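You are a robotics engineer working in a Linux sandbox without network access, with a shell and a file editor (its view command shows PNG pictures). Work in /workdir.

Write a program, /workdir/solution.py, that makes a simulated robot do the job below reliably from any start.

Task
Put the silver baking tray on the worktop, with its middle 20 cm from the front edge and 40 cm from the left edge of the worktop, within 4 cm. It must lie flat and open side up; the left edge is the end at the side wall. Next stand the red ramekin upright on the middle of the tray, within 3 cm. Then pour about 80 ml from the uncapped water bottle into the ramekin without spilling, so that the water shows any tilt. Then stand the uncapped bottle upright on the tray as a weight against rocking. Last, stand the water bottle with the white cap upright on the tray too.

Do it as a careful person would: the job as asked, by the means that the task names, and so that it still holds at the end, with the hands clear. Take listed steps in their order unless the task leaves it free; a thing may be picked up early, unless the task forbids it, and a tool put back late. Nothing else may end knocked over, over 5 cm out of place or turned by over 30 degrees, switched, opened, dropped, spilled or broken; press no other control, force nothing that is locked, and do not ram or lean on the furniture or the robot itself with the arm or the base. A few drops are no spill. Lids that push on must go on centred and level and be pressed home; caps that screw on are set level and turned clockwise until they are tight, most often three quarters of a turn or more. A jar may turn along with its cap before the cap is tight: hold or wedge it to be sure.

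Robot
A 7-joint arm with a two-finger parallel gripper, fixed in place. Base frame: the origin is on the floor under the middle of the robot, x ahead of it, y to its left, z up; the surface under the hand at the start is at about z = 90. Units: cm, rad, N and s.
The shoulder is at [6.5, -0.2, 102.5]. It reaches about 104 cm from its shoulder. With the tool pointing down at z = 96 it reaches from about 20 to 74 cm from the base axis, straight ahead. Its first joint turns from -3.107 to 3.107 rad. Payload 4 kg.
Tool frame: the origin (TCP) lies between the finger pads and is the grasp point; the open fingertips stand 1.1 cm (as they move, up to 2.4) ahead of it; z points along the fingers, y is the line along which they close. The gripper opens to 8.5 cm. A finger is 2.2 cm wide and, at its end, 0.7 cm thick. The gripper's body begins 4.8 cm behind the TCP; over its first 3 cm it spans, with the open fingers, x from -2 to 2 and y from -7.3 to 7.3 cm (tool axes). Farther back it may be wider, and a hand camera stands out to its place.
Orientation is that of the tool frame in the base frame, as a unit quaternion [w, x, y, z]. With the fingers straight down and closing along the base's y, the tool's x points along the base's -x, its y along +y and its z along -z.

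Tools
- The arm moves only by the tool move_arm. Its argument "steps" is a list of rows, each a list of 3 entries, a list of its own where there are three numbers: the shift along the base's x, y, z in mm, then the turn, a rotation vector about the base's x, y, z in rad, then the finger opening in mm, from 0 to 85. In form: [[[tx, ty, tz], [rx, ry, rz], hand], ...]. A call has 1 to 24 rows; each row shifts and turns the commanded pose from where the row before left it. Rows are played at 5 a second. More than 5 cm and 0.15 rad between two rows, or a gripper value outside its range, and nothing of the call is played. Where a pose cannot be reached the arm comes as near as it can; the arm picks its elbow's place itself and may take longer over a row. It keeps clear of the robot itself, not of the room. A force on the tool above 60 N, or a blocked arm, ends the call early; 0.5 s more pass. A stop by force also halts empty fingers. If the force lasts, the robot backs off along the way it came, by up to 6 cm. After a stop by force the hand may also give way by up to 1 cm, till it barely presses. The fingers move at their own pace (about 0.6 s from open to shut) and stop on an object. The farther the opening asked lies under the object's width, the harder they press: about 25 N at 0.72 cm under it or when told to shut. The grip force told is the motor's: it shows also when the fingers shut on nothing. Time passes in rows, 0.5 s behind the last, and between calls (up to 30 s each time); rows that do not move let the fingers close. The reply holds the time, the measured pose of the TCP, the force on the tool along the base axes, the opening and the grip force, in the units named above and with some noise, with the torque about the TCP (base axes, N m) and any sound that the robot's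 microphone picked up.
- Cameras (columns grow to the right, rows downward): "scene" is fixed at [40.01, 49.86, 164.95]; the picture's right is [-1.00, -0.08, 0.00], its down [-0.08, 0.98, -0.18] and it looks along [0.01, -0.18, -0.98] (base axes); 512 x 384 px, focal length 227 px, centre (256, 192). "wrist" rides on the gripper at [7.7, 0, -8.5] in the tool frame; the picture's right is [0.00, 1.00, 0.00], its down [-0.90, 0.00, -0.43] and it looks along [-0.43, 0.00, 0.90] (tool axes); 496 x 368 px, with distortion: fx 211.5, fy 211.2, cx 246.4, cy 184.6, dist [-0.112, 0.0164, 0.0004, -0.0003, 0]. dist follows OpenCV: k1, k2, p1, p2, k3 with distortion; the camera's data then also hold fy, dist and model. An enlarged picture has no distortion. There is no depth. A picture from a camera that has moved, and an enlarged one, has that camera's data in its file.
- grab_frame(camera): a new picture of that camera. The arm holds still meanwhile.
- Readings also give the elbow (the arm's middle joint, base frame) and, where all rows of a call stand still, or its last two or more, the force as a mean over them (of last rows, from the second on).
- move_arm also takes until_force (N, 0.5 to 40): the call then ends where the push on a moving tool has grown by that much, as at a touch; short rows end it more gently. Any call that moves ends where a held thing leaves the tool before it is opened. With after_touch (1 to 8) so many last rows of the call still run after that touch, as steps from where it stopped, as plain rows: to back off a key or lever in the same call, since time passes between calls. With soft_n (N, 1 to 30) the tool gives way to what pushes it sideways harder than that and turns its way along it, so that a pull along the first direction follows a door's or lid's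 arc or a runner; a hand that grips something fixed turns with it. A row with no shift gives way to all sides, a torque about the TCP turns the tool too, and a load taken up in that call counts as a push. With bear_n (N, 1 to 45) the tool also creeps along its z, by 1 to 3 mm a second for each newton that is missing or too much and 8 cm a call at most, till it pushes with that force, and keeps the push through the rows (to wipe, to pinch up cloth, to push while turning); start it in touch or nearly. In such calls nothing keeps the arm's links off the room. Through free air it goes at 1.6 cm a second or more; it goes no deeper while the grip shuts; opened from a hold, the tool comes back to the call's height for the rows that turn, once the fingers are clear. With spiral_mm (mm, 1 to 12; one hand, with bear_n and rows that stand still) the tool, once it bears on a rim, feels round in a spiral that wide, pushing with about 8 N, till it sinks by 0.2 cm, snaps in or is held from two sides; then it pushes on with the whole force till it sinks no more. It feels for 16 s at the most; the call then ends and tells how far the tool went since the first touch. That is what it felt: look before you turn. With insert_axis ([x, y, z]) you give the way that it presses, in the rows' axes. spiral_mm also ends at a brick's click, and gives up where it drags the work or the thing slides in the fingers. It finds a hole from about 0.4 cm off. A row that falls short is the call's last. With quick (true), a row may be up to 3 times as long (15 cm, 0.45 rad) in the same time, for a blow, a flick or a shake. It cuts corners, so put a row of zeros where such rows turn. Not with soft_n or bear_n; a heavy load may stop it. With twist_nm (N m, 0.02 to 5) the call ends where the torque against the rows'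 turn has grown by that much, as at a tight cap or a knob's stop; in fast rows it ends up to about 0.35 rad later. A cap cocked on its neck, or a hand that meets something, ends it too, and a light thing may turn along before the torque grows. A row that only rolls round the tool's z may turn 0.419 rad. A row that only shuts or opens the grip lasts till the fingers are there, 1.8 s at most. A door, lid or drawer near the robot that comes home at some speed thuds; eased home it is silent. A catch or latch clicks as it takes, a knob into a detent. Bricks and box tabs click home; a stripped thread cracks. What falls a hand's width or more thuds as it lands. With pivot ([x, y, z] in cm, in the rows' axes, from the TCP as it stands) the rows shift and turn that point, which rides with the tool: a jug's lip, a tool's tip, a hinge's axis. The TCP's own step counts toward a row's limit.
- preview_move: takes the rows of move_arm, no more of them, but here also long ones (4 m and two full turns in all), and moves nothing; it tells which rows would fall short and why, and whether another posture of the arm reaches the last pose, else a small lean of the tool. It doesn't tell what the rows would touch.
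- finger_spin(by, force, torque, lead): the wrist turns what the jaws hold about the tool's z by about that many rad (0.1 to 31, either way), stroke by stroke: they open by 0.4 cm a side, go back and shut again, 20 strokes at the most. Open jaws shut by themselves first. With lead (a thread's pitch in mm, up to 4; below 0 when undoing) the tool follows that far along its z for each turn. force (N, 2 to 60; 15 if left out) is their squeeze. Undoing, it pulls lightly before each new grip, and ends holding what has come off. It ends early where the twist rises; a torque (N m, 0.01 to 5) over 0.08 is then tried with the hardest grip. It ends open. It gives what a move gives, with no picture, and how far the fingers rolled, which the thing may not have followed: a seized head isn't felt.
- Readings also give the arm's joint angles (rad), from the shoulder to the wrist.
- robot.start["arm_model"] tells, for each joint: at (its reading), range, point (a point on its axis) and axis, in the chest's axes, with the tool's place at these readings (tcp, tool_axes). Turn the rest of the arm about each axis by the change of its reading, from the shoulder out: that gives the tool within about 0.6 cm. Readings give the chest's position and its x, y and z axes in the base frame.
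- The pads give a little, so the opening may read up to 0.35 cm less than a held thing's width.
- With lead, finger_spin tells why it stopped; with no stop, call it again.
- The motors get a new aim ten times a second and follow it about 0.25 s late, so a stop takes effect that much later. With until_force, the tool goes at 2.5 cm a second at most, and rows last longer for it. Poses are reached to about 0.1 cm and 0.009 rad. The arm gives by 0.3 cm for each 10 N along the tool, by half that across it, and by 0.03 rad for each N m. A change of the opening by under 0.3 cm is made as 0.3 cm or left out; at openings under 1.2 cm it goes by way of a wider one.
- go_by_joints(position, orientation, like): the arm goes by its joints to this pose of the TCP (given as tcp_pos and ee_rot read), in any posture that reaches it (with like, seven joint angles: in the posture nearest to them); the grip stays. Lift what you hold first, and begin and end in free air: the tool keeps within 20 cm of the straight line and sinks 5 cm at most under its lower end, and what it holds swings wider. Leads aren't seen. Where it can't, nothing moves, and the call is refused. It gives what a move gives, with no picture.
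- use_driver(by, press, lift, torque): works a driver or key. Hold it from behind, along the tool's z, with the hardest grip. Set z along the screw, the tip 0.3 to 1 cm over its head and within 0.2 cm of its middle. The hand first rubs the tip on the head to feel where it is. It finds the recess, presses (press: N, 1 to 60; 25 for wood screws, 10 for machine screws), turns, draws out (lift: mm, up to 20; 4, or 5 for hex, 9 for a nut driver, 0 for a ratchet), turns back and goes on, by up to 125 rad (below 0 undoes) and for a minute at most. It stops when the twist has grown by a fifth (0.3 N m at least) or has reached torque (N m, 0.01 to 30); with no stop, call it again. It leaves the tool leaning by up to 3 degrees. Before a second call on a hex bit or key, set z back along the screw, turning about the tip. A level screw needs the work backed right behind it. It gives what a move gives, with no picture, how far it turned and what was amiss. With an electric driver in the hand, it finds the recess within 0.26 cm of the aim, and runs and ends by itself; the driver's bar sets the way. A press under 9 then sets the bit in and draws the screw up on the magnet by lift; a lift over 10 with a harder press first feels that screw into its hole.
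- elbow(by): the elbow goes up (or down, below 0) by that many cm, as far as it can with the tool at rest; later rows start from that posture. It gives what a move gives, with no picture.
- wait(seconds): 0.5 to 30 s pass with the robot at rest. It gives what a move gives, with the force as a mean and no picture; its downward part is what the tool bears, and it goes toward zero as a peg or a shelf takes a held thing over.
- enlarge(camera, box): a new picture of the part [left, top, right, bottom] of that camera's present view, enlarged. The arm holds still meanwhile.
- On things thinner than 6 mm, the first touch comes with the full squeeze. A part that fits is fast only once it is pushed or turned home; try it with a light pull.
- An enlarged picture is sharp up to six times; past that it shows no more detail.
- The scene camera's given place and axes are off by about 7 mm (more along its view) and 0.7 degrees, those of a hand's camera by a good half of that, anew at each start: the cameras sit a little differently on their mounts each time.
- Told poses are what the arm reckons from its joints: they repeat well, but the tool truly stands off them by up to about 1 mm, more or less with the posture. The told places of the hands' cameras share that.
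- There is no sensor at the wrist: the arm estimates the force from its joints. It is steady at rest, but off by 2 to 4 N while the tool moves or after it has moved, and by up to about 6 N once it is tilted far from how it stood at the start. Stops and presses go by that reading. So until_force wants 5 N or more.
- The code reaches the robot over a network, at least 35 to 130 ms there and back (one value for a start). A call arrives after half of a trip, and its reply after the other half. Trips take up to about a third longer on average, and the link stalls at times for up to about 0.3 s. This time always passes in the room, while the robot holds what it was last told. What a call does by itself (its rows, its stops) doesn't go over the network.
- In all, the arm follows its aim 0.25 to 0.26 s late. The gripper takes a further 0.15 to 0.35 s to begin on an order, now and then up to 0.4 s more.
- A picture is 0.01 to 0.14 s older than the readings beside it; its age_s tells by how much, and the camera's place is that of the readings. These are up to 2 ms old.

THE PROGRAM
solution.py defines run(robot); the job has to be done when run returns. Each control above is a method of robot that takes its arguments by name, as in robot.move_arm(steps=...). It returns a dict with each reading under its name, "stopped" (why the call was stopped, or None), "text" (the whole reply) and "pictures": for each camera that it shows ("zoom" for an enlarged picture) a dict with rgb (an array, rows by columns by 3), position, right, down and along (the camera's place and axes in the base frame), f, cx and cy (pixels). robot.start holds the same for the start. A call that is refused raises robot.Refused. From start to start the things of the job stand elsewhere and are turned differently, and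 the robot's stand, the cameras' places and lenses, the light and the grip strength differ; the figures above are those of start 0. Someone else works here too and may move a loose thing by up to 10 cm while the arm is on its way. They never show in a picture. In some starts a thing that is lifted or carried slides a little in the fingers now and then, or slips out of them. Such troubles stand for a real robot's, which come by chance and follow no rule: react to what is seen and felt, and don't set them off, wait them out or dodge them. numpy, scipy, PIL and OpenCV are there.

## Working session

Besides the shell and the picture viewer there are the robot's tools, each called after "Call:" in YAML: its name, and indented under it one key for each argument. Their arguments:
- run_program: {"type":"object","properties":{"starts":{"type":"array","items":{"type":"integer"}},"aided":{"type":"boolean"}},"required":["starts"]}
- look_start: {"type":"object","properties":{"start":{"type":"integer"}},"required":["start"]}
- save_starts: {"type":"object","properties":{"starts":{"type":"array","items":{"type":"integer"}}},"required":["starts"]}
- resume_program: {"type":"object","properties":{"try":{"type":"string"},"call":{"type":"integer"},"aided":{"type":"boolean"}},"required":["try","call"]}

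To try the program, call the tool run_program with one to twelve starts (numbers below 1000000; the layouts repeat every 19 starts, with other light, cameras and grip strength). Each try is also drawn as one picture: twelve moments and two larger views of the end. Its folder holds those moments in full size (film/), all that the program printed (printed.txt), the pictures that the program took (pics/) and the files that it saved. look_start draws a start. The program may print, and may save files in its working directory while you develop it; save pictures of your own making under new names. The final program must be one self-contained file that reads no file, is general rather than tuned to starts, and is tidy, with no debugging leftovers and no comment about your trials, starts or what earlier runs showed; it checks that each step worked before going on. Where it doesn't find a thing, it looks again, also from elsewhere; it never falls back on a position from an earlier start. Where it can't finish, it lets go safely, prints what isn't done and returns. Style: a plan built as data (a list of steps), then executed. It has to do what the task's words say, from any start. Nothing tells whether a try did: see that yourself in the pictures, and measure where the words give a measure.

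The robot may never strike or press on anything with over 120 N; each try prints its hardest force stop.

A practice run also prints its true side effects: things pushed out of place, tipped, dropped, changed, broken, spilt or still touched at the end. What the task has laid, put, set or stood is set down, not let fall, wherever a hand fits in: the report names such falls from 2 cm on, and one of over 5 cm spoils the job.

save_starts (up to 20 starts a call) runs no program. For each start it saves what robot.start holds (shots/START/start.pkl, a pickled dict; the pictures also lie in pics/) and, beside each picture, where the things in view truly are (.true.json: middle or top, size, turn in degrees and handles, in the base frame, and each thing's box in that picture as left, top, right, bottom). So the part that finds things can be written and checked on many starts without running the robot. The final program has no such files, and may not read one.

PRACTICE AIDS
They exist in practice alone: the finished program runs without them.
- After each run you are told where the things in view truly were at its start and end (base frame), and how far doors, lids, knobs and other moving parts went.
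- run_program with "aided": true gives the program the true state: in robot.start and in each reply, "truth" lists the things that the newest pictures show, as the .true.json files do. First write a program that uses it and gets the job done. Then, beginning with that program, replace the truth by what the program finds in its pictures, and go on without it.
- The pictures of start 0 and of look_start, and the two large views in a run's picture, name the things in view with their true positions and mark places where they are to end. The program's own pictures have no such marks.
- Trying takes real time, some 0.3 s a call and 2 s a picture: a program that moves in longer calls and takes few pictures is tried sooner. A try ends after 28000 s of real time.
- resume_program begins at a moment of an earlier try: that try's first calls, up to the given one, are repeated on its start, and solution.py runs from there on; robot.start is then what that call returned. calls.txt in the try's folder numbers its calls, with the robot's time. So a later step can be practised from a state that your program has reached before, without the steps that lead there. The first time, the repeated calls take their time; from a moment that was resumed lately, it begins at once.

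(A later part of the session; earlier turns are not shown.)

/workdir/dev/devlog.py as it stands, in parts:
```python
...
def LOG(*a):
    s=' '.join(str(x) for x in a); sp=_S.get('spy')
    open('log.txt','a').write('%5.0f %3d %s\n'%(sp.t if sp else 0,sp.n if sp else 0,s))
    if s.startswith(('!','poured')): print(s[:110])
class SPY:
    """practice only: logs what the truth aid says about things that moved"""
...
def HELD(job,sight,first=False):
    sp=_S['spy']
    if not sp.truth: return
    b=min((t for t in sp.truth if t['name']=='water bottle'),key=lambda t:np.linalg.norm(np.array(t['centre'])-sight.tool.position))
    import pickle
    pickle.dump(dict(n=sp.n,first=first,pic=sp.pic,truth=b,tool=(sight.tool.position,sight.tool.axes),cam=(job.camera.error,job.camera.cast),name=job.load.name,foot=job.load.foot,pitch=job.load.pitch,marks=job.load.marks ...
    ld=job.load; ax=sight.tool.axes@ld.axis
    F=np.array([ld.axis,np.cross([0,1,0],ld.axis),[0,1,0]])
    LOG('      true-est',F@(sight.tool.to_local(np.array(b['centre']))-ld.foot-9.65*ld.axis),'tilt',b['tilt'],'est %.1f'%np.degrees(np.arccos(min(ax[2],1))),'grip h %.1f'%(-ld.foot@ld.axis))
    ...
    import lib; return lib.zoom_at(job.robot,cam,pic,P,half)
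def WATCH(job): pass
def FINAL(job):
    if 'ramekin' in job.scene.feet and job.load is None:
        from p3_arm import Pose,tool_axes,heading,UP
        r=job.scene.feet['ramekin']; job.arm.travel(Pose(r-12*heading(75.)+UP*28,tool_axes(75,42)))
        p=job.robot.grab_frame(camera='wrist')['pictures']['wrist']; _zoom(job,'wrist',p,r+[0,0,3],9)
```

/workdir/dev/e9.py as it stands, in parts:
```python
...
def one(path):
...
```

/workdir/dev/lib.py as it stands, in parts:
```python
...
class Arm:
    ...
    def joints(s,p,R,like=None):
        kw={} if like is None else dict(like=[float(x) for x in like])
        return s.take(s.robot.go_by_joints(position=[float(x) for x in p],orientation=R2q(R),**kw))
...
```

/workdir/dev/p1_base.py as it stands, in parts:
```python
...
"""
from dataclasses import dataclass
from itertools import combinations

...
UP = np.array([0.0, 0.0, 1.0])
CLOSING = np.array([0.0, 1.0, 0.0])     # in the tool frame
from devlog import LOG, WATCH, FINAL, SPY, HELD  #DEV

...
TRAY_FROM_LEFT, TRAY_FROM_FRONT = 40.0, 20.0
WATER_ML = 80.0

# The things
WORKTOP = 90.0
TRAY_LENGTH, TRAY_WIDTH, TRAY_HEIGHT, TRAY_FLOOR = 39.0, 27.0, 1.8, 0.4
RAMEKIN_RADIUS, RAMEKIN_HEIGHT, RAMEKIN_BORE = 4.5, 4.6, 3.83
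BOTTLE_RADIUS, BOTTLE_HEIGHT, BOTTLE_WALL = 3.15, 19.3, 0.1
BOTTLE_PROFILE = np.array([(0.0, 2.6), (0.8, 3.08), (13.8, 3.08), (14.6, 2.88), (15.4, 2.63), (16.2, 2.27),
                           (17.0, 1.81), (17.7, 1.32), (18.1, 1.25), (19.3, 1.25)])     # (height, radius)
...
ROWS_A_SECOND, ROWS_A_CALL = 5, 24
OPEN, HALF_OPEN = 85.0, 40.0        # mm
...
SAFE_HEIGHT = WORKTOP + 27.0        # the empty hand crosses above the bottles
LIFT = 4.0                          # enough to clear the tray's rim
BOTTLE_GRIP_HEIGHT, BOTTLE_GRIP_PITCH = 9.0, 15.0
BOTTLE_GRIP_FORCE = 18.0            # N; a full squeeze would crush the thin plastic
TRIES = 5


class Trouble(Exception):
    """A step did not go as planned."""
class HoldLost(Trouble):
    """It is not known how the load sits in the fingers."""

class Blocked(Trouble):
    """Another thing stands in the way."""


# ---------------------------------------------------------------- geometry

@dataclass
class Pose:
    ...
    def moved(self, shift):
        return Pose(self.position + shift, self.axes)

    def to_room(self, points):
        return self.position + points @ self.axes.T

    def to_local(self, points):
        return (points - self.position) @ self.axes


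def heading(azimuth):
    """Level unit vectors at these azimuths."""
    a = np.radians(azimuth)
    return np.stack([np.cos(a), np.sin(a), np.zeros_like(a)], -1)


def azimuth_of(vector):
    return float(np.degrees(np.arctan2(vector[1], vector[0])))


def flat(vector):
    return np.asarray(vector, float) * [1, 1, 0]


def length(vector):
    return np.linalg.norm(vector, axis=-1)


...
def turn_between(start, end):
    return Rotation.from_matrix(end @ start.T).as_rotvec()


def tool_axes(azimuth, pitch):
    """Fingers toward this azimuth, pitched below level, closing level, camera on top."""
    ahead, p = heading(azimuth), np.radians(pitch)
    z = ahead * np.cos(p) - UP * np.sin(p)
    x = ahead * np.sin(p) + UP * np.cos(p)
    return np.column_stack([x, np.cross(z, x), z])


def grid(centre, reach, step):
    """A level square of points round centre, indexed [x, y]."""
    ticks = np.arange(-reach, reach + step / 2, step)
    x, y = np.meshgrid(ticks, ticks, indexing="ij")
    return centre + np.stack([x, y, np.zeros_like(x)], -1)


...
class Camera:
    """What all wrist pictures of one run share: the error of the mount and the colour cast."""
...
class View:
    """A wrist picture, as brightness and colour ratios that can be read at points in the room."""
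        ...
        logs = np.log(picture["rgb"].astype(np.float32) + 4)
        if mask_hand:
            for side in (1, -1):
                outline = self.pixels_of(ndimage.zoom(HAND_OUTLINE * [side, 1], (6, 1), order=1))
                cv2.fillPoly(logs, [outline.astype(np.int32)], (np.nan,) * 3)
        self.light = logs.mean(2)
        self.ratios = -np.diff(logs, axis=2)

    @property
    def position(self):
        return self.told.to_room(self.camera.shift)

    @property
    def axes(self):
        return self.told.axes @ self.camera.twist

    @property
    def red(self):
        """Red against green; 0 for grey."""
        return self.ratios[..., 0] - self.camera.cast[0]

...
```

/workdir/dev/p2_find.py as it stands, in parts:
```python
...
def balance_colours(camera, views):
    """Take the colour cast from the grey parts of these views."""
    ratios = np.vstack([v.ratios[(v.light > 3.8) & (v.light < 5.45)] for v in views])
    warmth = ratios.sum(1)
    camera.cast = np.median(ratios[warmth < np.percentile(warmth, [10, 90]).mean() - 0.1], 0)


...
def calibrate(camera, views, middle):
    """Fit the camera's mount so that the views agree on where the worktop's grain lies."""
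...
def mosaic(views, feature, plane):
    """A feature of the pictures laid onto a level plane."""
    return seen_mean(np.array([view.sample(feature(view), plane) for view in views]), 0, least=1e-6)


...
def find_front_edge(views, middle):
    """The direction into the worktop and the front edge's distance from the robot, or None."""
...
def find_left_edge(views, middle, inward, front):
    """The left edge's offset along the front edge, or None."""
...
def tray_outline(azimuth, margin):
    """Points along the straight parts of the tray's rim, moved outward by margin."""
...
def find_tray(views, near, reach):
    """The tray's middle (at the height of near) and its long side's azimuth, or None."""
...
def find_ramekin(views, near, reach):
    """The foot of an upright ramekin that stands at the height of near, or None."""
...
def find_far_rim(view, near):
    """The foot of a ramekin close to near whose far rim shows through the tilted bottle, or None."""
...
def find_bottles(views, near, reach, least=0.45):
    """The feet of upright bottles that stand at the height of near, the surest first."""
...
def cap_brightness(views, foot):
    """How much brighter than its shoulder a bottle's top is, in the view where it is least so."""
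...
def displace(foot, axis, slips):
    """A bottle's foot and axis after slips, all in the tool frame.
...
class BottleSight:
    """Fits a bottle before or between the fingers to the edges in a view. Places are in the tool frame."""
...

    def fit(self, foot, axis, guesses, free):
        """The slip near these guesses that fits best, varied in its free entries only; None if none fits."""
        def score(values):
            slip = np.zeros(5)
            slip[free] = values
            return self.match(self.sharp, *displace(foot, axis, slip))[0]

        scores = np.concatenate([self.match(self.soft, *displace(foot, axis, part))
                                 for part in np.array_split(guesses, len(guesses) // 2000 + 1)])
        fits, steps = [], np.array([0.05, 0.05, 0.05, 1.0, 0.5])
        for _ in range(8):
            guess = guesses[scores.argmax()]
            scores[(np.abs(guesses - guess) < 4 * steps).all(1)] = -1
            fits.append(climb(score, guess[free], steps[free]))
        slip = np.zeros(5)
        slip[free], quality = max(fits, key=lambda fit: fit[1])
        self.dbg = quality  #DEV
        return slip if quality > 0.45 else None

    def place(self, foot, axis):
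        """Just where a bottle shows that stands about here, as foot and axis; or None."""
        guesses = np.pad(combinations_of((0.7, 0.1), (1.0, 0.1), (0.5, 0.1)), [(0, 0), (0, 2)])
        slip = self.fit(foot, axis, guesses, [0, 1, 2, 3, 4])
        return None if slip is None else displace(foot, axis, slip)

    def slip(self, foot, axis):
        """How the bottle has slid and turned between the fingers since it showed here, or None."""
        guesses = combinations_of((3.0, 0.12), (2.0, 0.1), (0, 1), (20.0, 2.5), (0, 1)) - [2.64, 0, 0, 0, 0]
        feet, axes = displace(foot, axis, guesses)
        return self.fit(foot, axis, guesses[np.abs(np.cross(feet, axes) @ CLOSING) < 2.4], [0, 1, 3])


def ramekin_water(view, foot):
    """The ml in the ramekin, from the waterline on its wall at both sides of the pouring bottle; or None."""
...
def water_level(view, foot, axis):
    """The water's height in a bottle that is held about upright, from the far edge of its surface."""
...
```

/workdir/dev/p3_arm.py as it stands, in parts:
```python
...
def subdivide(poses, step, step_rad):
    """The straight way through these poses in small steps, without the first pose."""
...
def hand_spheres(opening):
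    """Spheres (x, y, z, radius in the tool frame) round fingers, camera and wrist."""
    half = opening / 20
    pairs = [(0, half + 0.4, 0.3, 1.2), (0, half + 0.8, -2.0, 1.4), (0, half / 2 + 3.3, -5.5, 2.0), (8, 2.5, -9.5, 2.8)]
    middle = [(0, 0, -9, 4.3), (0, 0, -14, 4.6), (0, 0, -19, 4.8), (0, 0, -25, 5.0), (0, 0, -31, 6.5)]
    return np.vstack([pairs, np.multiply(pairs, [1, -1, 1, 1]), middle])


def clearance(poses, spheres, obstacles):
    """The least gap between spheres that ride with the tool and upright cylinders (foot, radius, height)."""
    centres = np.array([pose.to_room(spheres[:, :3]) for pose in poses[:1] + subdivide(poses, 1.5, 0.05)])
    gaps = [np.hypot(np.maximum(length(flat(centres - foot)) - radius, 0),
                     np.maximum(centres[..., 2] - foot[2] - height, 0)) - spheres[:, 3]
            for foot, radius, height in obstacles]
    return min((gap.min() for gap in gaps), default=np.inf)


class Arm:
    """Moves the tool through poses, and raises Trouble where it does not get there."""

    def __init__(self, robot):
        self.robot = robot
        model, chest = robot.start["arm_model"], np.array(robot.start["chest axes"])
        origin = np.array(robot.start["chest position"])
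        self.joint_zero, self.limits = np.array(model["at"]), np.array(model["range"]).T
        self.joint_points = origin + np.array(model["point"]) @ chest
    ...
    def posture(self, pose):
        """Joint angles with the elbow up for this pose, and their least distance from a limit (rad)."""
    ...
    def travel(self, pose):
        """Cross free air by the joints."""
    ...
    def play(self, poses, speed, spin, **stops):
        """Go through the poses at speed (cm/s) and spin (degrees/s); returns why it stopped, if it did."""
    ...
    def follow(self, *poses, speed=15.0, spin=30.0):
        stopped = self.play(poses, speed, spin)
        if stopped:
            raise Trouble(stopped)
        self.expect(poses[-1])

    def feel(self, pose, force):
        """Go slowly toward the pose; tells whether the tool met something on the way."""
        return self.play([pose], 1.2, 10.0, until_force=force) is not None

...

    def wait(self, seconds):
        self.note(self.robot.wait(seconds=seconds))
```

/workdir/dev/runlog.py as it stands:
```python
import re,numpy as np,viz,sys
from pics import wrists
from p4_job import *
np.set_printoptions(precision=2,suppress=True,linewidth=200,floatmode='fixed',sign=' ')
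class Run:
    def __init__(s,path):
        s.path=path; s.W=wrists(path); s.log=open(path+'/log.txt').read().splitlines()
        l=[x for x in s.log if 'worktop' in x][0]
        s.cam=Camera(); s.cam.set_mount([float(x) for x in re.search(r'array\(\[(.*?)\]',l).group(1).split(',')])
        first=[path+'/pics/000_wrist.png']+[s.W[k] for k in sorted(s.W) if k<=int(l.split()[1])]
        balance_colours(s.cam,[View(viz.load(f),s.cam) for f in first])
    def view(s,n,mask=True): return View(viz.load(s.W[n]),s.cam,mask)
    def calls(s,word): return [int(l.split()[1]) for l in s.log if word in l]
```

```bash
cd /workdir
python3 - <<'E'
import re
p='/workdir/dev/p1_base.py'; t=open(p).read()
t=t.replace("from dataclasses import dataclass\n","from dataclasses import dataclass, field\n")
t=t.replace('''# The things
WORKTOP = 90.0
''','''# The things
RAMEKIN, UNCAPPED, CAPPED = "ramekin", "uncapped bottle", "capped bottle"
WORKTOP = 90.0
''')
t=t.replace('''class Blocked(Trouble):
    """Another thing stands in the way."""
''','''class Blocked(Trouble):
    """There is no room for a move; by names the thing that is most in the way, if there is one."""

    def __init__(self, message, by):
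        super().__init__(message)
        self.by = by
''')
t=t.replace("TRIES = 5\n","TRIES = 6\n")
t=t.replace("from devlog import LOG, WATCH, FINAL, SPY, HELD  #DEV","from devlog import LOG, FINAL, SPY, HELD  #DEV")
open(p,'w').write(t)

p='/workdir/dev/p2_find.py'; t=open(p).read()
t=t.replace('''    def fit(self, foot, axis, guesses, free):
        """The slip near these guesses that fits best, varied in its free entries only; None if none fits."""''','''    def fit(self, foot, axis, guesses, free):
        """The slip near these guesses that fits best, varied in its free entries only, and how well it fits."""''')
t=t.replace('''        return slip if quality > 0.45 else None

    def place''','''        return slip, quality

    def place''')
t=t.replace('''        slip = self.fit(foot, axis, guesses, [0, 1, 2, 3, 4])
        return None if slip is None else displace(foot, axis, slip)
''','''        slip, quality = self.fit(foot, axis, guesses, [0, 1, 2, 3, 4])
        return displace(foot, axis, slip) if quality > 0.52 else None
''')
t=t.replace('''        return self.fit(foot, axis, guesses[np.abs(np.cross(feet, axes) @ CLOSING) < 2.4], [0, 1, 3])
''','''        between_pads = np.abs(np.cross(feet, axes) @ CLOSING) < 2.4
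        slip, quality = self.fit(foot, axis, guesses[between_pads], [0, 1, 3])
        return slip if quality > 0.45 else None
''')
open(p,'w').write(t)

p='/workdir/dev/p3_arm.py'; t=open(p).read()
old=t[t.index("def clearance("):t.index("class Arm:")]
new='''def gaps(poses, spheres, obstacles):
    """For each upright cylinder (foot, radius, height), its least gap to spheres that ride with the tool."""
    centres = np.array([pose.to_room(spheres[:, :3]) for pose in poses[:1] + subdivide(poses, 1.5, 0.05)])
    return {name: (np.hypot(np.maximum(length(flat(centres - foot)) - radius, 0),
                            np.maximum(centres[..., 2] - foot[2] - height, 0)) - spheres[:, 3]).min()
            for name, (foot, radius, height) in obstacles.items()}


'''
t=t.replace(old,new)
t=t.replace('''    def wait(self, seconds):''','''    @property
    def holds_something(self):
        return self.reading["grasp_force"] > 3 and self.reading["finger_gap"] > 0.3

    def wait(self, seconds):''')
open(p,'w').write(t)
E
cat > dev/p4_job.py <<'E'
from p3_arm import *  #DEV


# ---------------------------------------------------------------- water

SLICE = 0.02
SLICE_HEIGHTS = np.arange(0.15, BOTTLE_HEIGHT, SLICE)
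SLICE_RADII = np.interp(SLICE_HEIGHTS, *BOTTLE_PROFILE.T) - BOTTLE_WALL
HEAD = 0.3      # the water stands about this high over the lip when the stream dies down
TILTS = np.arange(20.0, 95.0, 0.25)


def volume_at(level):
    """The ml in an upright bottle that is filled to this height."""
    return float(np.interp(level, SLICE_HEIGHTS, np.cumsum(np.pi * SLICE_RADII ** 2) * SLICE))


def kept_at(tilt):
    """The ml that stay in the bottle at this tilt."""
    t = np.radians(tilt)
    surface = ((BOTTLE_HEIGHT - SLICE_HEIGHTS) * np.cos(t) + HEAD) / np.sin(t) - SLICE_RADII[-1]
    fill = np.clip(surface / SLICE_RADII, -1, 1)
    return float((SLICE_RADII ** 2 * (np.arccos(-fill) + fill * np.sqrt(1 - fill ** 2))).sum() * SLICE)


@dataclass
class Water:
    """What is known of the water, in ml."""
    full: float                     # in the bottle before any was poured
    poured: float = 0.0
    waterline_error: float = 0.0    # by how much the ramekin's waterline has read too high
    tilt_error: float = 0.0         # how many degrees more than reckoned the bottle has needed

    def tilt_for(self, poured):
        """The tilt at which so much has run out of the bottle."""
        return np.interp(poured, [self.full - kept_at(tilt) for tilt in TILTS], TILTS) + self.tilt_error

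    def reckon(self, tilt, waterline, left):
        """Take the middle one of three measures: the bottle's tilt, the ramekin's waterline, what is left."""
        by_tilt = max(self.full - kept_at(tilt - self.tilt_error), self.poured)
        LOG('poured: tilt %.1f gives %.0f, waterline %.0f, bottle %.0f' % (tilt, by_tilt, waterline, self.full - left))  #DEV
        self.poured = max(np.median([by_tilt, waterline, self.full - left]), self.poured)
        self.waterline_error += waterline - self.poured
        if by_tilt > self.poured:
            self.tilt_error += tilt - self.tilt_for(self.poured)


# ---------------------------------------------------------------- the workplace

class Scene:
    """Where the worktop and the things on it were last seen."""

    def __init__(self):
        self.inward = self.along = self.front = self.left = None
        self.tray = self.tray_azimuth = None
        self.feet = {}          # of the ramekin and the bottles, by name
        self.views = []

    def set_front_edge(self, inward, front):
        self.inward, self.along, self.front = inward, np.cross(inward, UP), front

    def point(self, along, inward, height=0.0):
        """The point so far to the robot's right, behind the front edge and above the worktop."""
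        return self.along * along + self.inward * (self.front + inward) + UP * (WORKTOP + height)

    @property
    def tray_goal(self):
        return self.point(self.left + TRAY_FROM_LEFT, TRAY_FROM_FRONT)

    def set_tray(self, middle, azimuth):
        """Keeps the long side's direction that points to the right."""
        self.tray = middle
        self.tray_azimuth = azimuth_of(heading(azimuth) * np.sign(heading(azimuth) @ self.along))

    def tray_point(self, along, across):
        """A point of the tray's floor."""
        shift = along * heading(self.tray_azimuth) + across * heading(self.tray_azimuth + 90)
        return self.tray + shift + UP * TRAY_FLOOR

    def within_rim(self, points):
        """How far points lie within the tray's outer edge; below 0 outside of it."""
        along, across = ((points - self.tray) @ heading(self.tray_azimuth + a) for a in (0, 90))
        return np.minimum(TRAY_LENGTH / 2 - np.abs(along), TRAY_WIDTH / 2 - np.abs(across))

    def grounded(self, point):
        return flat(point) + UP * (WORKTOP + TRAY_FLOOR * (self.within_rim(point) > 2.0))

    def obstacles(self, *but):
        return {name: (foot, *size_of(name)) for name, foot in self.feet.items() if name not in but}

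    def locate(self, views):
        """Find all the things in these views; returns what is missing, or None."""
        middle = self.point(10, 15)
        tray = find_tray(views, middle, 50)
        if tray is None:
            return "the tray"
        self.set_tray(*tray)
        ramekin = find_ramekin(views, middle, 55)
        if ramekin is None:
            return "the ramekin"
        bottles = [self.grounded(foot) for foot in find_bottles(views, middle, 55)]
        caps = np.array([cap_brightness(views, foot) for foot in bottles])
        if len(bottles) != 2 or not (caps.max() > 0.2 and caps.max() - caps.min() > 0.15):
            return "the two bottles"
        self.feet = {RAMEKIN: self.grounded(ramekin), UNCAPPED: bottles[caps.argmin()], CAPPED: bottles[caps.argmax()]}
        self.views = views
        return None

    def confirm(self, name, view):
        """Look closely at a thing; it must stand about where it was seen before."""
        foot = self.feet[name]
        found = [find_ramekin([view], foot, 4)] if name == RAMEKIN else find_bottles([view], foot, 4, least=0.3)
        found = [place for place in found if place is not None and length(place - foot) < 2.0]
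        if not found:
            raise Trouble(f"the {name} is no longer where it was")
        LOG('  confirm', name, found[0] - foot, find_ramekin.dbg if name == RAMEKIN else find_bottles.dbg[0])  #DEV
        self.feet[name] = found[0]

    def standing_room(self, name, near):
        """The nearest place at which a thing stands clear of the others, the tray's rim and the front edge."""
        radius = size_of(name)[0]
        spots = grid(near, 15, 0.5).reshape(-1, 3)
        free = np.abs(self.within_rim(spots) - 0.9) > radius + 1.4
        free &= spots @ self.inward > self.front + radius
        for foot, other_radius, _ in self.obstacles(name).values():
            free &= length(flat(spots - foot)) > radius + other_radius + 1.5
        return spots[np.where(free, length(spots - near), np.inf).argmin()] if free.any() else near

    def spots_aside(self, name):
        """Places of bare worktop near a thing, out of the tray's way and apart from the others."""
        plane = grid(flat(self.feet[name]) + UP * WORKTOP, 36, 1.0)
        bare = ndimage.minimum_filter(np.nan_to_num(mosaic(self.views, woodness, plane)), 11) > 0.6
        bare &= (plane - self.tray_goal) @ self.along > TRAY_LENGTH / 2 + 7
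        for foot, _, _ in self.obstacles(name).values():
            bare &= length(flat(plane - foot)) > 14
        spots = plane[::3, ::3][bare[::3, ::3]]
        return list(spots[np.argsort(length(spots - self.feet[name]))][:12])


def size_of(name):
    """A thing's radius and height."""
    return (RAMEKIN_RADIUS, RAMEKIN_HEIGHT) if name == RAMEKIN else (BOTTLE_RADIUS, BOTTLE_HEIGHT + 0.4)


@dataclass
class Load:
    """A thing in the fingers. Its foot and axis are in the tool frame."""
    name: str
    gripped: tuple          # foot and axis as the fingers shut
    seen: tuple             # the same as the picture showed them then; None for the ramekin
    way: list               # (foot, azimuth) of the places it was carried through
    slip: np.ndarray = field(default_factory=lambda: np.zeros(5))

    @property
    def foot(self):
        return displace(*self.gripped, self.slip)[0]

    @property
    def axis(self):
        return displace(*self.gripped, self.slip)[1]

    @property
    def has_slid_far(self):
        return (np.abs(self.slip[[0, 1, 3]]) > [2.0, 1.2, 8.0]).any()

    @property
    def spheres(self):
        heights = [2] if self.name == RAMEKIN else range(2, 19, 4)
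        return np.array([[*(self.foot + height * self.axis), size_of(self.name)[0]] for height in heights])

    def pose(self, foot, azimuth, tilt=0.0):
        """The tool's pose that puts the thing's foot here."""
        forward, _, down = self.axis * [1, 1, -1]
        axes = tool_axes(azimuth, np.degrees(np.arctan2(down, forward)) + tilt)
        return Pose(foot - axes @ self.foot, axes)


# ---------------------------------------------------------------- the robot at work

# Lookouts: to the robot's right, behind the front edge, above the worktop, turned to the left, pitch
FROM_ABOVE = (2, 3, 37, 0, 64)
FROM_THE_RIGHT = (34, -17, 28, 15, 28)
FROM_ELSEWHERE = [(42, -3, 28, 43, 32), (20, 3, 36, -10, 58), (14, -8, 32, 20, 48), (-14, 6, 34, 0, 60)]
TO_THE_LEFT = [(-13, 9, 32, 65, 58), (-25, 6, 34, 40, 60), (-32, 10, 30, 80, 55)]


def side_azimuths(point, off_radial=60):
    """Directions for a level hand at this point; the arm reaches best across its own radius."""
    return azimuth_of(point) + off_radial + np.array([0, -7, 7, -14, 14, -22, 22, -30, 30, -40])


class Job:
    """What the robot knows, what it holds and what it can do."""

    def __init__(self, robot):
        self.robot, self.arm, self.camera, self.scene = robot, Arm(robot), Camera(), Scene()
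        self.first_view = View(robot.start["pictures"]["wrist"], self.camera)
        lens, tool = self.first_view.told, self.arm.pose
        self.tool_from_lens = Pose(lens.to_local(tool.position), lens.axes.T @ tool.axes)
        self.load = self.water = None
        self.way_out = []           # poses by which the empty hand backs away from a thing

    # ---- looking

    def look(self, mask_hand=True):
        return View(self.robot.grab_frame(camera="wrist")["pictures"]["wrist"], self.camera, mask_hand)

    def look_at_bottle(self, name):
        view, mount = self.look(mask_hand=False), self.tool_from_lens
        return BottleSight(view, Pose(view.told.to_room(mount.position), view.told.axes @ mount.axes), name == CAPPED)

    def look_past_the_mouth(self):
        """The upper middle of the picture, enlarged: it shows the ramekin while the bottle pours."""
        height, width = self.first_view.light.shape
        reply = self.robot.enlarge(camera="wrist", box=[width // 4, 0, width * 3 // 4, height // 2])
        return View(reply["pictures"]["zoom"], self.camera, mask_hand=False)

    def views_from(self, poses):
        for pose in poses:
            try:
                self.arm.travel(pose)
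            except Trouble as trouble:
                print("Skipped a view:", trouble)
            else:
                yield self.look()

    def lookouts(self, *places):
        facing = azimuth_of(self.scene.inward)
        return [Pose(self.scene.point(*place[:3]), tool_axes(facing + place[3], place[4])) for place in places]

    def find_worktop(self):
        """Find the front edge, then the left one; the same views serve to calibrate the camera."""
        arm, scene = self.arm, self.scene
        middle = flat(arm.pose.position) + UP * WORKTOP
        views = [self.first_view]
        arm.follow(arm.pose.moved(UP * max(SAFE_HEIGHT + 4 - arm.pose.position[2], 0)))
        balance_colours(self.camera, views)
        around = self.views_from(Pose(32 * heading(a) + UP * (WORKTOP + 36), tool_axes(a, 62))
                                 for a in azimuth_of(middle) + np.array([0, 35, -35, 70, -70]))
        while not (edge := find_front_edge(views, middle)):
            if (view := next(around, None)) is None:
                raise Trouble("the worktop's front edge is not in sight")
            views.append(view)
            balance_colours(self.camera, views)
        scene.set_front_edge(*edge)
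        middle = scene.point(0, 15)
        views += self.views_from(self.lookouts(FROM_THE_RIGHT, FROM_ABOVE))
        for view in self.views_from(self.lookouts(*TO_THE_LEFT)):
            views.append(view)
            balance_colours(self.camera, views)
            calibrate(self.camera, views, middle)
            overhead = [v for v in views if (v.position - scene.point(0, 0)) @ scene.inward > 0]
            scene.set_front_edge(*(find_front_edge(overhead, middle) or edge))
            scene.left = find_left_edge(overhead, middle, scene.inward, scene.front)
            if scene.left is not None:
                LOG('worktop', scene.point(scene.left, 0), azimuth_of(scene.inward), self.camera.dbg)  #DEV
                return
        raise Trouble("the worktop's left edge is not in sight")

    def survey(self):
        """Find the things afresh, from more places until all of them are seen."""
        views, missing = [], "anything"
        for view in self.views_from(self.lookouts(FROM_ABOVE, FROM_THE_RIGHT, *FROM_ELSEWHERE)):
            views = views[-2:] + [view]
            if len(views) > 1 and (missing := self.scene.locate(views)) is None:
                LOG('survey', len(views), 'tray', self.scene.tray[:2], round(self.scene.tray_azimuth, 1), *[f[:2] for f in self.scene.feet.values()], np.array(find_bottles.dbg), '%.2f' % find_ramekin.dbg)  #DEV
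                return
            LOG('! survey misses', missing) if len(views) > 1 else 0  #DEV
        raise Trouble(f"could not find {missing}")

    # ---- choosing a way

    def easiest(self, options, what):
        """The first choice with the most room for hand and joints.

        An option is a choice and the sweeps it takes, each as (poses, spheres, obstacles).
        """
        best, best_ease, in_the_way = None, 0, []
        for choice, *sweeps in options:
            room, nearest = min(((gap, name) for sweep in sweeps for name, gap in gaps(*sweep).items()),
                                default=(np.inf, None))
            ease = min(room / 3.0, 1)
            if ease < 0.1:
                in_the_way.append(nearest)
            elif ease > best_ease:
                tested = [pose for poses, _, _ in sweeps for pose in poses[::len(poses) // 4 + 1] + poses[-1:]]
                ease *= np.clip(min(self.arm.posture(pose)[1] for pose in tested) / 0.3, 0, 1)
                if ease > best_ease:
                    best, best_ease = choice, ease
            if best_ease == 1:
                break
        if best is None:
            raise Blocked(f"there is no room to {what}", max(in_the_way, key=in_the_way.count, default=None))
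        LOG('  chose', what, '%.2f' % best_ease)  #DEV
        return best

    def perch(self, pose):
        """A pose at safe height over this one, drawn toward the robot if it would be out of reach."""
        for pull in (0, 5, 10, 15):
            above = Pose(flat(pose.position) - pull * heading(azimuth_of(pose.position)) + UP * SAFE_HEIGHT, pose.axes)
            if self.arm.posture(above)[1] > 0.1:
                break
        return above

    def from_above(self, grip):
        """The way out from a grip on a wall."""
        return [grip.moved(UP * 9), self.perch(grip)]

    def from_the_side(self, grip):
        """The way out from a grip on a bottle: straight back, then up."""
        azimuth = azimuth_of(grip.axes[:, 2])
        back = grip.moved(-12 * heading(azimuth) + UP)
        return [grip.moved(-6 * heading(azimuth)), back,
                Pose(flat(back.position) + UP * SAFE_HEIGHT, tool_axes(azimuth, 32))]

    def way_out_from(self, name, grip):
        return self.from_above(grip) if name == RAMEKIN else self.from_the_side(grip)

    def withdraw(self):
        """Open the fingers and take the hand away to a safe height."""
        arm, way = self.arm, self.way_out
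        self.load, self.way_out = None, []
        if not way:
            return
        arm.grip(OPEN if arm.opening > HALF_OPEN else HALF_OPEN)
        try:
            arm.follow(way[0], speed=7)
            arm.opening = OPEN
            arm.follow(*way[1:])
        except Trouble as trouble:
            print("Leaving straight upward:", trouble)
            arm.opening = OPEN
            arm.play([Pose(flat(arm.pose.position) + UP * SAFE_HEIGHT, arm.pose.axes)], 7, 10)

    # ---- gripping by a wall from above: tray and ramekin

    def pinch(self, grip, thickness):
        """Come down astride a thin wall and shut the fingers on it."""
        self.way_out = self.from_above(grip)
        self.arm.opening = HALF_OPEN
        self.arm.follow(grip.moved(UP * 9), grip.moved(UP * 4.5), speed=12)
        if self.arm.play([grip], 2.5, 10.0, until_force=10):
            raise Trouble("the fingers met something on their way down")
        gap, _ = self.arm.grip(0)
        LOG('  pinch', gap)  #DEV
        if not thickness[0] < gap < thickness[1]:
            raise Trouble("the fingers did not shut on the wall")

    def slide_tray(self):
        """Pinch the front rim and slide the tray to its place: held there, it cannot be lifted flat."""
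        scene, arm = self.scene, self.arm

        def rim_pose(middle, azimuth, offset):
            grip = middle + offset * heading(azimuth) - (TRAY_WIDTH / 2 - 0.5) * heading(azimuth + 90) + UP * 3.0
            return Pose(grip, tool_axes(azimuth + 180, 90))

        def options():
            square, shift = azimuth_of(scene.along), scene.tray_goal - scene.tray
            riding = [name for name, foot in scene.feet.items() if scene.within_rim(foot) > 2.0]
            for offset in (0, -4, 4, -8):
                grip = rim_pose(scene.tray, scene.tray_azimuth, offset)
                reach = [grip, *self.from_above(grip)], hand_spheres(HALF_OPEN), scene.obstacles()
                rim = grip.to_local(scene.tray + UP + tray_outline(scene.tray_azimuth, -0.3))
                spheres = np.vstack([np.c_[rim, np.full(len(rim), 0.5)], hand_spheres(0)])
                for first in (scene.along * (shift @ scene.along), shift / 2, scene.inward * (shift @ scene.inward)):
                    way = [grip, *(rim_pose(scene.tray + part, square, offset) for part in (first, shift))]
                    yield way, reach, (way, spheres, scene.obstacles(*riding))

        arm.travel(self.perch(rim_pose(scene.tray, scene.tray_azimuth, 0)))
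        seen = find_tray([self.look()], scene.tray, 3)
        if seen is None or length(seen[0] - scene.tray) > 2.0:
            raise Trouble("the tray is no longer where it was")
        LOG('  confirm tray', seen[0] - scene.tray, find_tray.dbg)  #DEV
        scene.set_tray(*seen)
        grip, *way = self.easiest(options(), "slide the tray")
        self.pinch(grip, (0.5, 1.8))
        try:
            arm.follow(*(pose.moved(UP * 0.3) for pose in (grip, *way)), way[-1], speed=7, spin=12)
        finally:
            self.way_out = self.from_above(arm.pose)
        self.withdraw()

    def take_ramekin(self):
        scene = self.scene

        def wall_pose(azimuth, side):
            axes = tool_axes(azimuth, 90)
            return Pose(scene.feet[RAMEKIN] + side * (RAMEKIN_RADIUS - 0.3) * axes[:, 1] + UP * 3.8, axes)

        def options():
            for swing in (90, 60, 120, 30, 0, -30, -60, -90):
                for side in (-1, 1):
                    choice = azimuth_of(scene.inward) + swing, side
                    grip = wall_pose(*choice)
                    yield choice, ([grip, *self.from_above(grip)], hand_spheres(HALF_OPEN), scene.obstacles(RAMEKIN))

        azimuth, side = self.easiest(options(), "grip the ramekin")
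        self.arm.travel(self.perch(wall_pose(azimuth, side)))
        scene.confirm(RAMEKIN, self.look())
        self.way_out = self.from_above(wall_pose(azimuth, side))
        self.arm.follow(self.way_out[0])
        scene.confirm(RAMEKIN, self.look())
        self.pinch(wall_pose(azimuth, side), (0.4, 1.4))
        self.lift(RAMEKIN, azimuth, None)

    # ---- gripping from the side: bottles

    def take_bottle(self, name):
        """Come up to a bottle in short steps, looking after each whether it still stands there."""
        scene, arm = self.scene, self.arm
        lens = tool_axes(0.0, BOTTLE_GRIP_PITCH) @ self.tool_from_lens.to_local(self.camera.shift)
        short = np.clip(6.5 + lens[0], 0.0, 0.8)    # from 6.5 cm on, the camera has a fair view of the label

        def before_grip(azimuth, distance):
            return Pose(scene.feet[name] + UP * BOTTLE_GRIP_HEIGHT - (short + distance) * heading(azimuth),
                        tool_axes(azimuth, BOTTLE_GRIP_PITCH))

        def options():
            for choice in side_azimuths(scene.feet[name]):
                grip = before_grip(choice, 0)
                yield choice, ([grip, *self.from_the_side(grip)], hand_spheres(OPEN), scene.obstacles(name))

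        azimuth = self.easiest(options(), f"grip the {name}")
        arm.travel(self.from_the_side(before_grip(azimuth, 0))[-1])
        scene.confirm(name, self.look())
        self.way_out = self.from_the_side(before_grip(azimuth, 0))[-2:]
        arm.follow(self.way_out[0], speed=12)
        for distance in (9.0, 6.0, 4.0):
            scene.confirm(name, self.look())
            arm.follow(before_grip(azimuth, distance), speed=8)
        for distance in (2.0, 0.0):
            self.pin_bottle(name)
            arm.follow(before_grip(azimuth, distance), speed=6)
        self.pin_bottle(name)
        self.squeeze_bottle()
        self.lift(name, azimuth, self.pin_bottle(name))

    def pin_bottle(self, name):
        """The foot and axis that a bottle shows which stands close before the fingers or between them."""
        sight = self.look_at_bottle(name)
        seen = sight.place(sight.tool.to_local(self.scene.feet[name]), UP @ sight.tool.axes)
        LOG('  pin %.2f' % sight.dbg, None if seen is None else sight.tool.to_room(seen[0]) - self.scene.feet[name]); self.sight = sight  #DEV
        if seen is None:
            raise Trouble(f"the {name} is no longer before the fingers")
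        return seen

    def squeeze_bottle(self):
        """Find the opening that holds the bottle firmly and does not crush it."""
        opening = 57.0
        for _ in range(TRIES):
            gap, force = self.arm.grip(opening)
            LOG('  grip', round(opening, 1), gap, force)  #DEV
            if not 5.4 < gap < 6.6:
                break
            if abs(force - BOTTLE_GRIP_FORCE) < 3:
                return
            self.arm.grip(opening + 5)      # the fingers make no small steps
            opening += (force - BOTTLE_GRIP_FORCE) / 3.8
        raise Trouble("the fingers got no firm hold of the bottle")

    def check_hold(self):
        """See how the bottle sits in the fingers now, and allow for it from here on; returns the sight."""
        load = self.load
        sight = self.look_at_bottle(load.name)
        slip = sight.slip(*load.seen)
        if slip is None or not self.arm.holds_something:
            LOG('! lost %.2f' % sight.dbg); HELD(self, sight)  #DEV
            raise HoldLost(f"the {load.name} is not where it should be in the fingers")
        LOG('! slip' if (abs(slip - load.slip) > [.3, .3, 1, 2, 1]).any() else '  hold', '%.2f' % sight.dbg, slip[[0, 1, 3]])  #DEV
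        load.slip = slip
        HELD(self, sight)  #DEV
        return sight

    # ---- carrying

    def take(self, name):
        if self.load is not None:
            return
        if name == RAMEKIN:
            self.take_ramekin()
        else:
            self.take_bottle(name)

    def lift(self, name, azimuth, seen):
        foot, tool = self.scene.feet[name], self.arm.pose
        centred = [1, 1, 1] if name == RAMEKIN else [1, 0, 1]
        self.load = Load(name, (tool.to_local(foot) * centred, UP @ tool.axes), seen, [(foot + UP * LIFT, azimuth)])
        if seen: HELD(self, self.sight, True)  #DEV
        self.carry_to(*self.load.way[0])
        if self.load.has_slid_far:
            raise Trouble(f"the {name} slid in the fingers as it was lifted")

    def carry_options(self, foot, azimuth, *then):
        """Ways to bring the load's foot over this place, straight or round by one side, with sweeps to follow."""
        load, (start, start_azimuth) = self.load, self.load.way[-1]
        end = flat(foot) + UP * (WORKTOP + LIFT)
        spheres = np.vstack([hand_spheres(self.arm.opening), load.spheres])
        sideways = heading(azimuth_of(end - start) + 90)
        for detour in (0, 5, -5, 10, -10, 15, -15):
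            way = [((start + end) / 2 + detour * sideways, (start_azimuth + azimuth) / 2), (end, azimuth)]
            poses = [load.pose(*place) for place in load.way[-1:] + way]
            yield way, (poses, spheres, self.scene.obstacles(load.name)), *then

    def carry_to(self, foot, azimuth):
        """Take the load there. A bottle goes in short legs, and is raised again where it has slid down."""
        load, arm = self.load, self.arm
        if load.name == RAMEKIN:
            arm.follow(load.pose(foot, azimuth), speed=8, spin=20)
            return
        for _ in range(20):
            here, aim = arm.pose.to_room(load.foot), load.pose(foot, azimuth)
            if length(foot - here) < 0.7 and length(turn_between(aim.axes, arm.pose.axes)) < 0.04:
                return
            facing = azimuth_of(arm.pose.axes[:, 2])
            part = 0.0 if here[2] < foot[2] - 1.0 else 1 / np.ceil(length(foot - here) / 9 + 1e-6)
            leg = flat(here + part * (foot - here)) + UP * foot[2]
            arm.follow(load.pose(leg, facing + part * ((azimuth - facing + 180) % 360 - 180)), speed=8, spin=20)
            try:
                self.check_hold()
            except HoldLost:
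                arm.follow(arm.pose.moved(UP * 2.0), speed=5)   # a bottle that drags sits askew in the fingers
                self.check_hold()
        raise HoldLost(f"the {load.name} keeps sliding in the fingers")

    def carry(self, way):
        for place in way:
            self.carry_to(*place)
            self.load.way.append(place)

    def set_down(self):
        """Lower the load straight down till it stands, and take the hand away."""
        load, arm = self.load, self.arm
        foot = self.scene.grounded(arm.pose.to_room(load.foot))
        down = arm.pose.moved(foot - arm.pose.to_room(load.foot))
        for force in (6, 8, 10):
            before = arm.pose.position[2]
            touched = arm.feel(down.moved(-UP * 1.5), force)
            if not touched or arm.pose.position[2] < down.position[2] + 0.5 or before - arm.pose.position[2] < 0.4:
                break
        LOG('  set down', force, arm.pose.position - down.position, arm.reading['contact_force'])  #DEV
        self.scene.feet[load.name] = foot
        self.way_out = self.way_out_from(load.name, arm.pose)
        self.withdraw()

    def bring(self, name, spots):
        """Stand a thing on the first of these spots that can be reached with ease."""
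        self.take(name)
        load, hand = self.load, hand_spheres(HALF_OPEN if name == RAMEKIN else OPEN)

        def options():
            for spot in spots:
                for azimuth in [load.way[-1][1]] if name == RAMEKIN else side_azimuths(spot):
                    down = load.pose(spot, azimuth)
                    leave = [down, *self.way_out_from(name, down)], hand, self.scene.obstacles(name)
                    yield from self.carry_options(spot, azimuth, leave)

        self.carry(self.easiest(options(), f"set down the {name}"))
        self.set_down()

    def set_aside(self, name):
        self.bring(name, self.scene.spots_aside(name))

    def let_go(self, trouble):
        """Take the load back the way it came or, if it is not held well, stand it down close by."""
        load, arm = self.load, self.arm
        if load is None:
            self.withdraw()
        elif not arm.holds_something:
            self.way_out = self.way_out_from(load.name, arm.pose)
            self.withdraw()
        elif isinstance(trouble, HoldLost):
            here = arm.pose.to_room(load.foot)
            arm.play([arm.pose.moved(self.scene.standing_room(load.name, here) - here)], 5, 10)
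            self.set_down()
        else:
            try:
                self.carry(load.way[::-1])
            except Trouble as more_trouble:
                self.let_go(HoldLost(more_trouble))
            else:
                self.set_down()

    # ---- pouring

    def pouring_pose(self, azimuth, tilt):
        """The lip comes over the ramekin as the bottle tilts, as low as the bottle's side allows."""
        ramekin, ahead, t = self.scene.feet[RAMEKIN], heading(azimuth), np.radians(tilt)
        axis, under = ahead * np.sin(t) + UP * np.cos(t), ahead * np.cos(t) - UP * np.sin(t)
        side = SLICE_HEIGHTS[:, None] * axis + (SLICE_RADII[:, None] + 0.2) * under
        foot = -(np.interp(tilt, [0, 55], [10.0, 0.7]) + side[-1] @ ahead)
        over_tray = WORKTOP + np.interp(tilt, [0, 40], [LIFT, TRAY_HEIGHT + 0.6])
        over_ramekin = ramekin[2] + RAMEKIN_HEIGHT + 0.8
        floor = np.interp(foot + side @ ahead + RAMEKIN_RADIUS, [-2.5, -0.7], [over_tray, over_ramekin])
        return self.load.pose(flat(ramekin) + foot * ahead + UP * (floor - side[:, 2]).max(), azimuth, tilt)

    def present_tilt(self, azimuth):
        axis = self.arm.pose.axes @ self.load.axis
        return np.degrees(np.arctan2(axis @ heading(azimuth), axis[2]))

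    def tilt_to(self, azimuth, end, rate):
        """Tilt the bottle at this rate (degrees/s)."""
        start = self.present_tilt(azimuth)
        tilts = np.linspace(start, end, int(abs(end - start) / rate * ROWS_A_SECOND) + 2)[1:]
        self.arm.follow(*(self.pouring_pose(azimuth, tilt) for tilt in tilts), speed=12, spin=35)

    def gauge(self):
        """The ml in the bottle, which is held upright."""
        self.arm.wait(1.5)
        sight = self.check_hold()
        foot, axis = displace(*self.load.seen, self.load.slip)
        level = water_level(sight.view, sight.tool.to_room(foot), sight.tool.axes @ axis)
        LOG('  level %.2f' % level, '%.0f ml' % volume_at(level), '%.0f/%.0f' % (1e4 * water_level.dbg[1].max(), 1e4 * water_level.dbg[1][abs(water_level.dbg[0] - level) > .4].max()))  #DEV
        return volume_at(level)

    def aim_at_ramekin(self, azimuth):
        """Tilt halfway, from where the ramekin shows through the bottle, and see that it stands there."""
        self.tilt_to(azimuth, 45, 20)
        seen = find_far_rim(self.check_hold().view, self.scene.feet[RAMEKIN])
        LOG('  ramekin', None if seen is None else seen - self.scene.feet[RAMEKIN], '%.2f' % find_far_rim.dbg)  #DEV
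        if seen is None:
            raise Trouble("the ramekin is not under the bottle's mouth")
        self.scene.feet[RAMEKIN] = seen

    def pour_in_steps(self, azimuth):
        """Tilt on, by less and less, till the waterline or the tilt says enough; returns the two."""
        water = self.water
        limit = water.tilt_for(WATER_ML + 15)
        waterline, steepest = water.poured, 0.0
        self.tilt_to(azimuth, water.tilt_for(water.poured) - 6, 10)
        for _ in range(30):
            self.check_hold()
            tilt = self.present_tilt(azimuth)
            steepest = max(steepest, tilt)
            seen = ramekin_water(self.look_past_the_mouth(), self.scene.feet[RAMEKIN])
            LOG('  tilt %.1f model %.0f' % (tilt, water.full - kept_at(tilt)), 'water', seen and round(seen), np.array(ramekin_water.dbg))  #DEV
            if seen is not None:
                waterline = max(seen - water.waterline_error, water.poured)
            if waterline > WATER_ML - 5 or tilt > limit - 0.3:
                break
            step = np.clip(0.75 * (water.tilt_for(WATER_ML) - water.tilt_for(waterline)), 0.45, 2.5)
            self.tilt_to(azimuth, np.clip(tilt + step, water.tilt_for(waterline) - 6, limit), 2.5)
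            self.arm.wait(2.5)
        return steepest, waterline

    def pour_once(self, azimuth):
        if self.load.has_slid_far:
            raise Trouble("the bottle has slid too far to pour from it")
        try:
            self.aim_at_ramekin(azimuth)
            tilt, waterline = self.pour_in_steps(azimuth)
        finally:
            self.tilt_to(azimuth, min(self.present_tilt(azimuth), 55), 15)
            self.arm.wait(1)
            self.tilt_to(azimuth, 0, 20)
        self.water.reckon(tilt, waterline, self.gauge())

    def pour(self):
        scene = self.scene
        self.take(UNCAPPED)
        left = self.gauge()
        self.water = self.water or Water(left)

        def options():
            for azimuth in side_azimuths(scene.feet[RAMEKIN], 52):
                poses = [self.pouring_pose(azimuth, tilt) for tilt in range(0, 90, 12)]
                tilting = poses, hand_spheres(self.arm.opening), scene.obstacles(UNCAPPED, RAMEKIN)
                yield from self.carry_options(poses[0].to_room(self.load.foot), azimuth, tilting)

        way = self.easiest(options(), "pour")
        self.carry(way)
        for _ in range(TRIES):
            self.pour_once(way[-1][1])
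            if enough_water(self):
                return
        raise Trouble("too little water came out")


# ---------------------------------------------------------------- the plan

def tray_in_place(job):
    return length(job.scene.tray - job.scene.tray_goal) < 2.5


def ramekin_in_place(job):
    return length(flat(job.scene.feet[RAMEKIN] - job.scene.tray)) < 2.0


def enough_water(job):
    return job.water is not None and job.water.poured > WATER_ML - 9


def stand_on_tray(name, *spots):
    """The spots are given along and across the tray from its middle, the best one first."""
    return lambda job: job.bring(name, [job.scene.tray_point(*spot) for spot in spots])


def stands_on_tray(name):
    return lambda job: job.load is None and job.scene.within_rim(job.scene.feet[name]) > 4.0


@dataclass
class Step:
    words: str
    do: callable
    done: callable


PLAN = [
    Step("put the tray in its place", Job.slide_tray, tray_in_place),
    Step("stand the ramekin on the middle of the tray", stand_on_tray(RAMEKIN, (0, 0)), ramekin_in_place),
    Step(f"pour {WATER_ML:.0f} ml into the ramekin", Job.pour, enough_water),
    Step("stand the uncapped bottle on the tray",
         stand_on_tray(UNCAPPED, (11.5, 6), (-11.5, -5), (-11.5, 5), (11.5, -6)), stands_on_tray(UNCAPPED)),
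    Step("stand the capped bottle on the tray",
         stand_on_tray(CAPPED, (12, -6), (-11.5, -5), (11.5, 6), (-11.5, 5)), stands_on_tray(CAPPED)),
]


def attempt(job, words, do):
    """Do one thing. After trouble, get the hand free again and return the trouble."""
    LOG(words)  #DEV
    try:
        do(job)
    except Trouble as trouble:
        print(f"Could not yet {words}: {trouble}")
        LOG('  trouble:', trouble)  #DEV
        job.let_go(trouble)
        return trouble
    return None


def run(robot):
    """Do the first step that is not done, look again, and so on till all of them hold."""
    robot = SPY(robot)  #DEV
    job, undone, tries = Job(robot), PLAN, {step.words: 0 for step in PLAN}
    try:
        job.find_worktop()
        while True:
            if job.load is None:
                job.survey()
            undone = [step for step in PLAN if not step.done(job)]
            if not undone or tries[undone[0].words] == TRIES:
                break
            tries[undone[0].words] += 1
            trouble = attempt(job, undone[0].words, undone[0].do)
            if isinstance(trouble, Blocked) and trouble.by and job.scene.within_rim(job.scene.feet[trouble.by]) < 4.0:
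                attempt(job, f"set the {trouble.by} aside", lambda _: job.set_aside(trouble.by))
    except Trouble as trouble:
        print("Giving up:", trouble)
    if job.load is not None:
        job.let_go(None)
    FINAL(job)  #DEV
    for step in undone:
        print("Not done:", step.words)
E
python3 - <<'E'
p='/workdir/dev/devlog.py'; t=open(p).read()
t=t.replace("name=job.load.name,foot=job.load.foot,pitch=job.load.pitch,marks=job.load.marks)","name=job.load.name.split()[0],foot=job.load.foot,slip=job.load.slip,seen=job.load.seen)")
t=t.replace("def WATCH(job): pass\n","")
open(p,'w').write(t)
E
cd dev; python3 - <<'E'
from p4_job import *
w=Water(400.)
print([ (v,round(w.tilt_for(v),1)) for v in (0,30,48,71,80,85,95,100)])
for f in (300,350,440,470): w=Water(f); print(f,[round(w.tilt_for(v),1) for v in(0,40,80,95)])
print(volume_at(17.7),volume_at(19.3))
E
```

```text
[(0, np.float64(71.8)), (30, np.float64(76.1)), (48, np.float64(77.8)), (71, np.float64(79.5)), (80, np.float64(80.1)), (85, np.float64(80.4)), (95, np.float64(81.0)), (100, np.float64(81.3))]
300 [np.float64(81.3), np.float64(83.5), np.float64(85.7), np.float64(86.5)]
350 [np.float64(78.0), np.float64(80.7), np.float64(83.0), np.float64(83.8)]
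440 [np.float64(57.8), np.float64(71.8), np.float64(77.1), np.float64(78.3)]
470 [np.float64(20.0), np.float64(63.3), np.float64(73.5), np.float64(75.5)]
445.56039161546477 452.26458676302997
```

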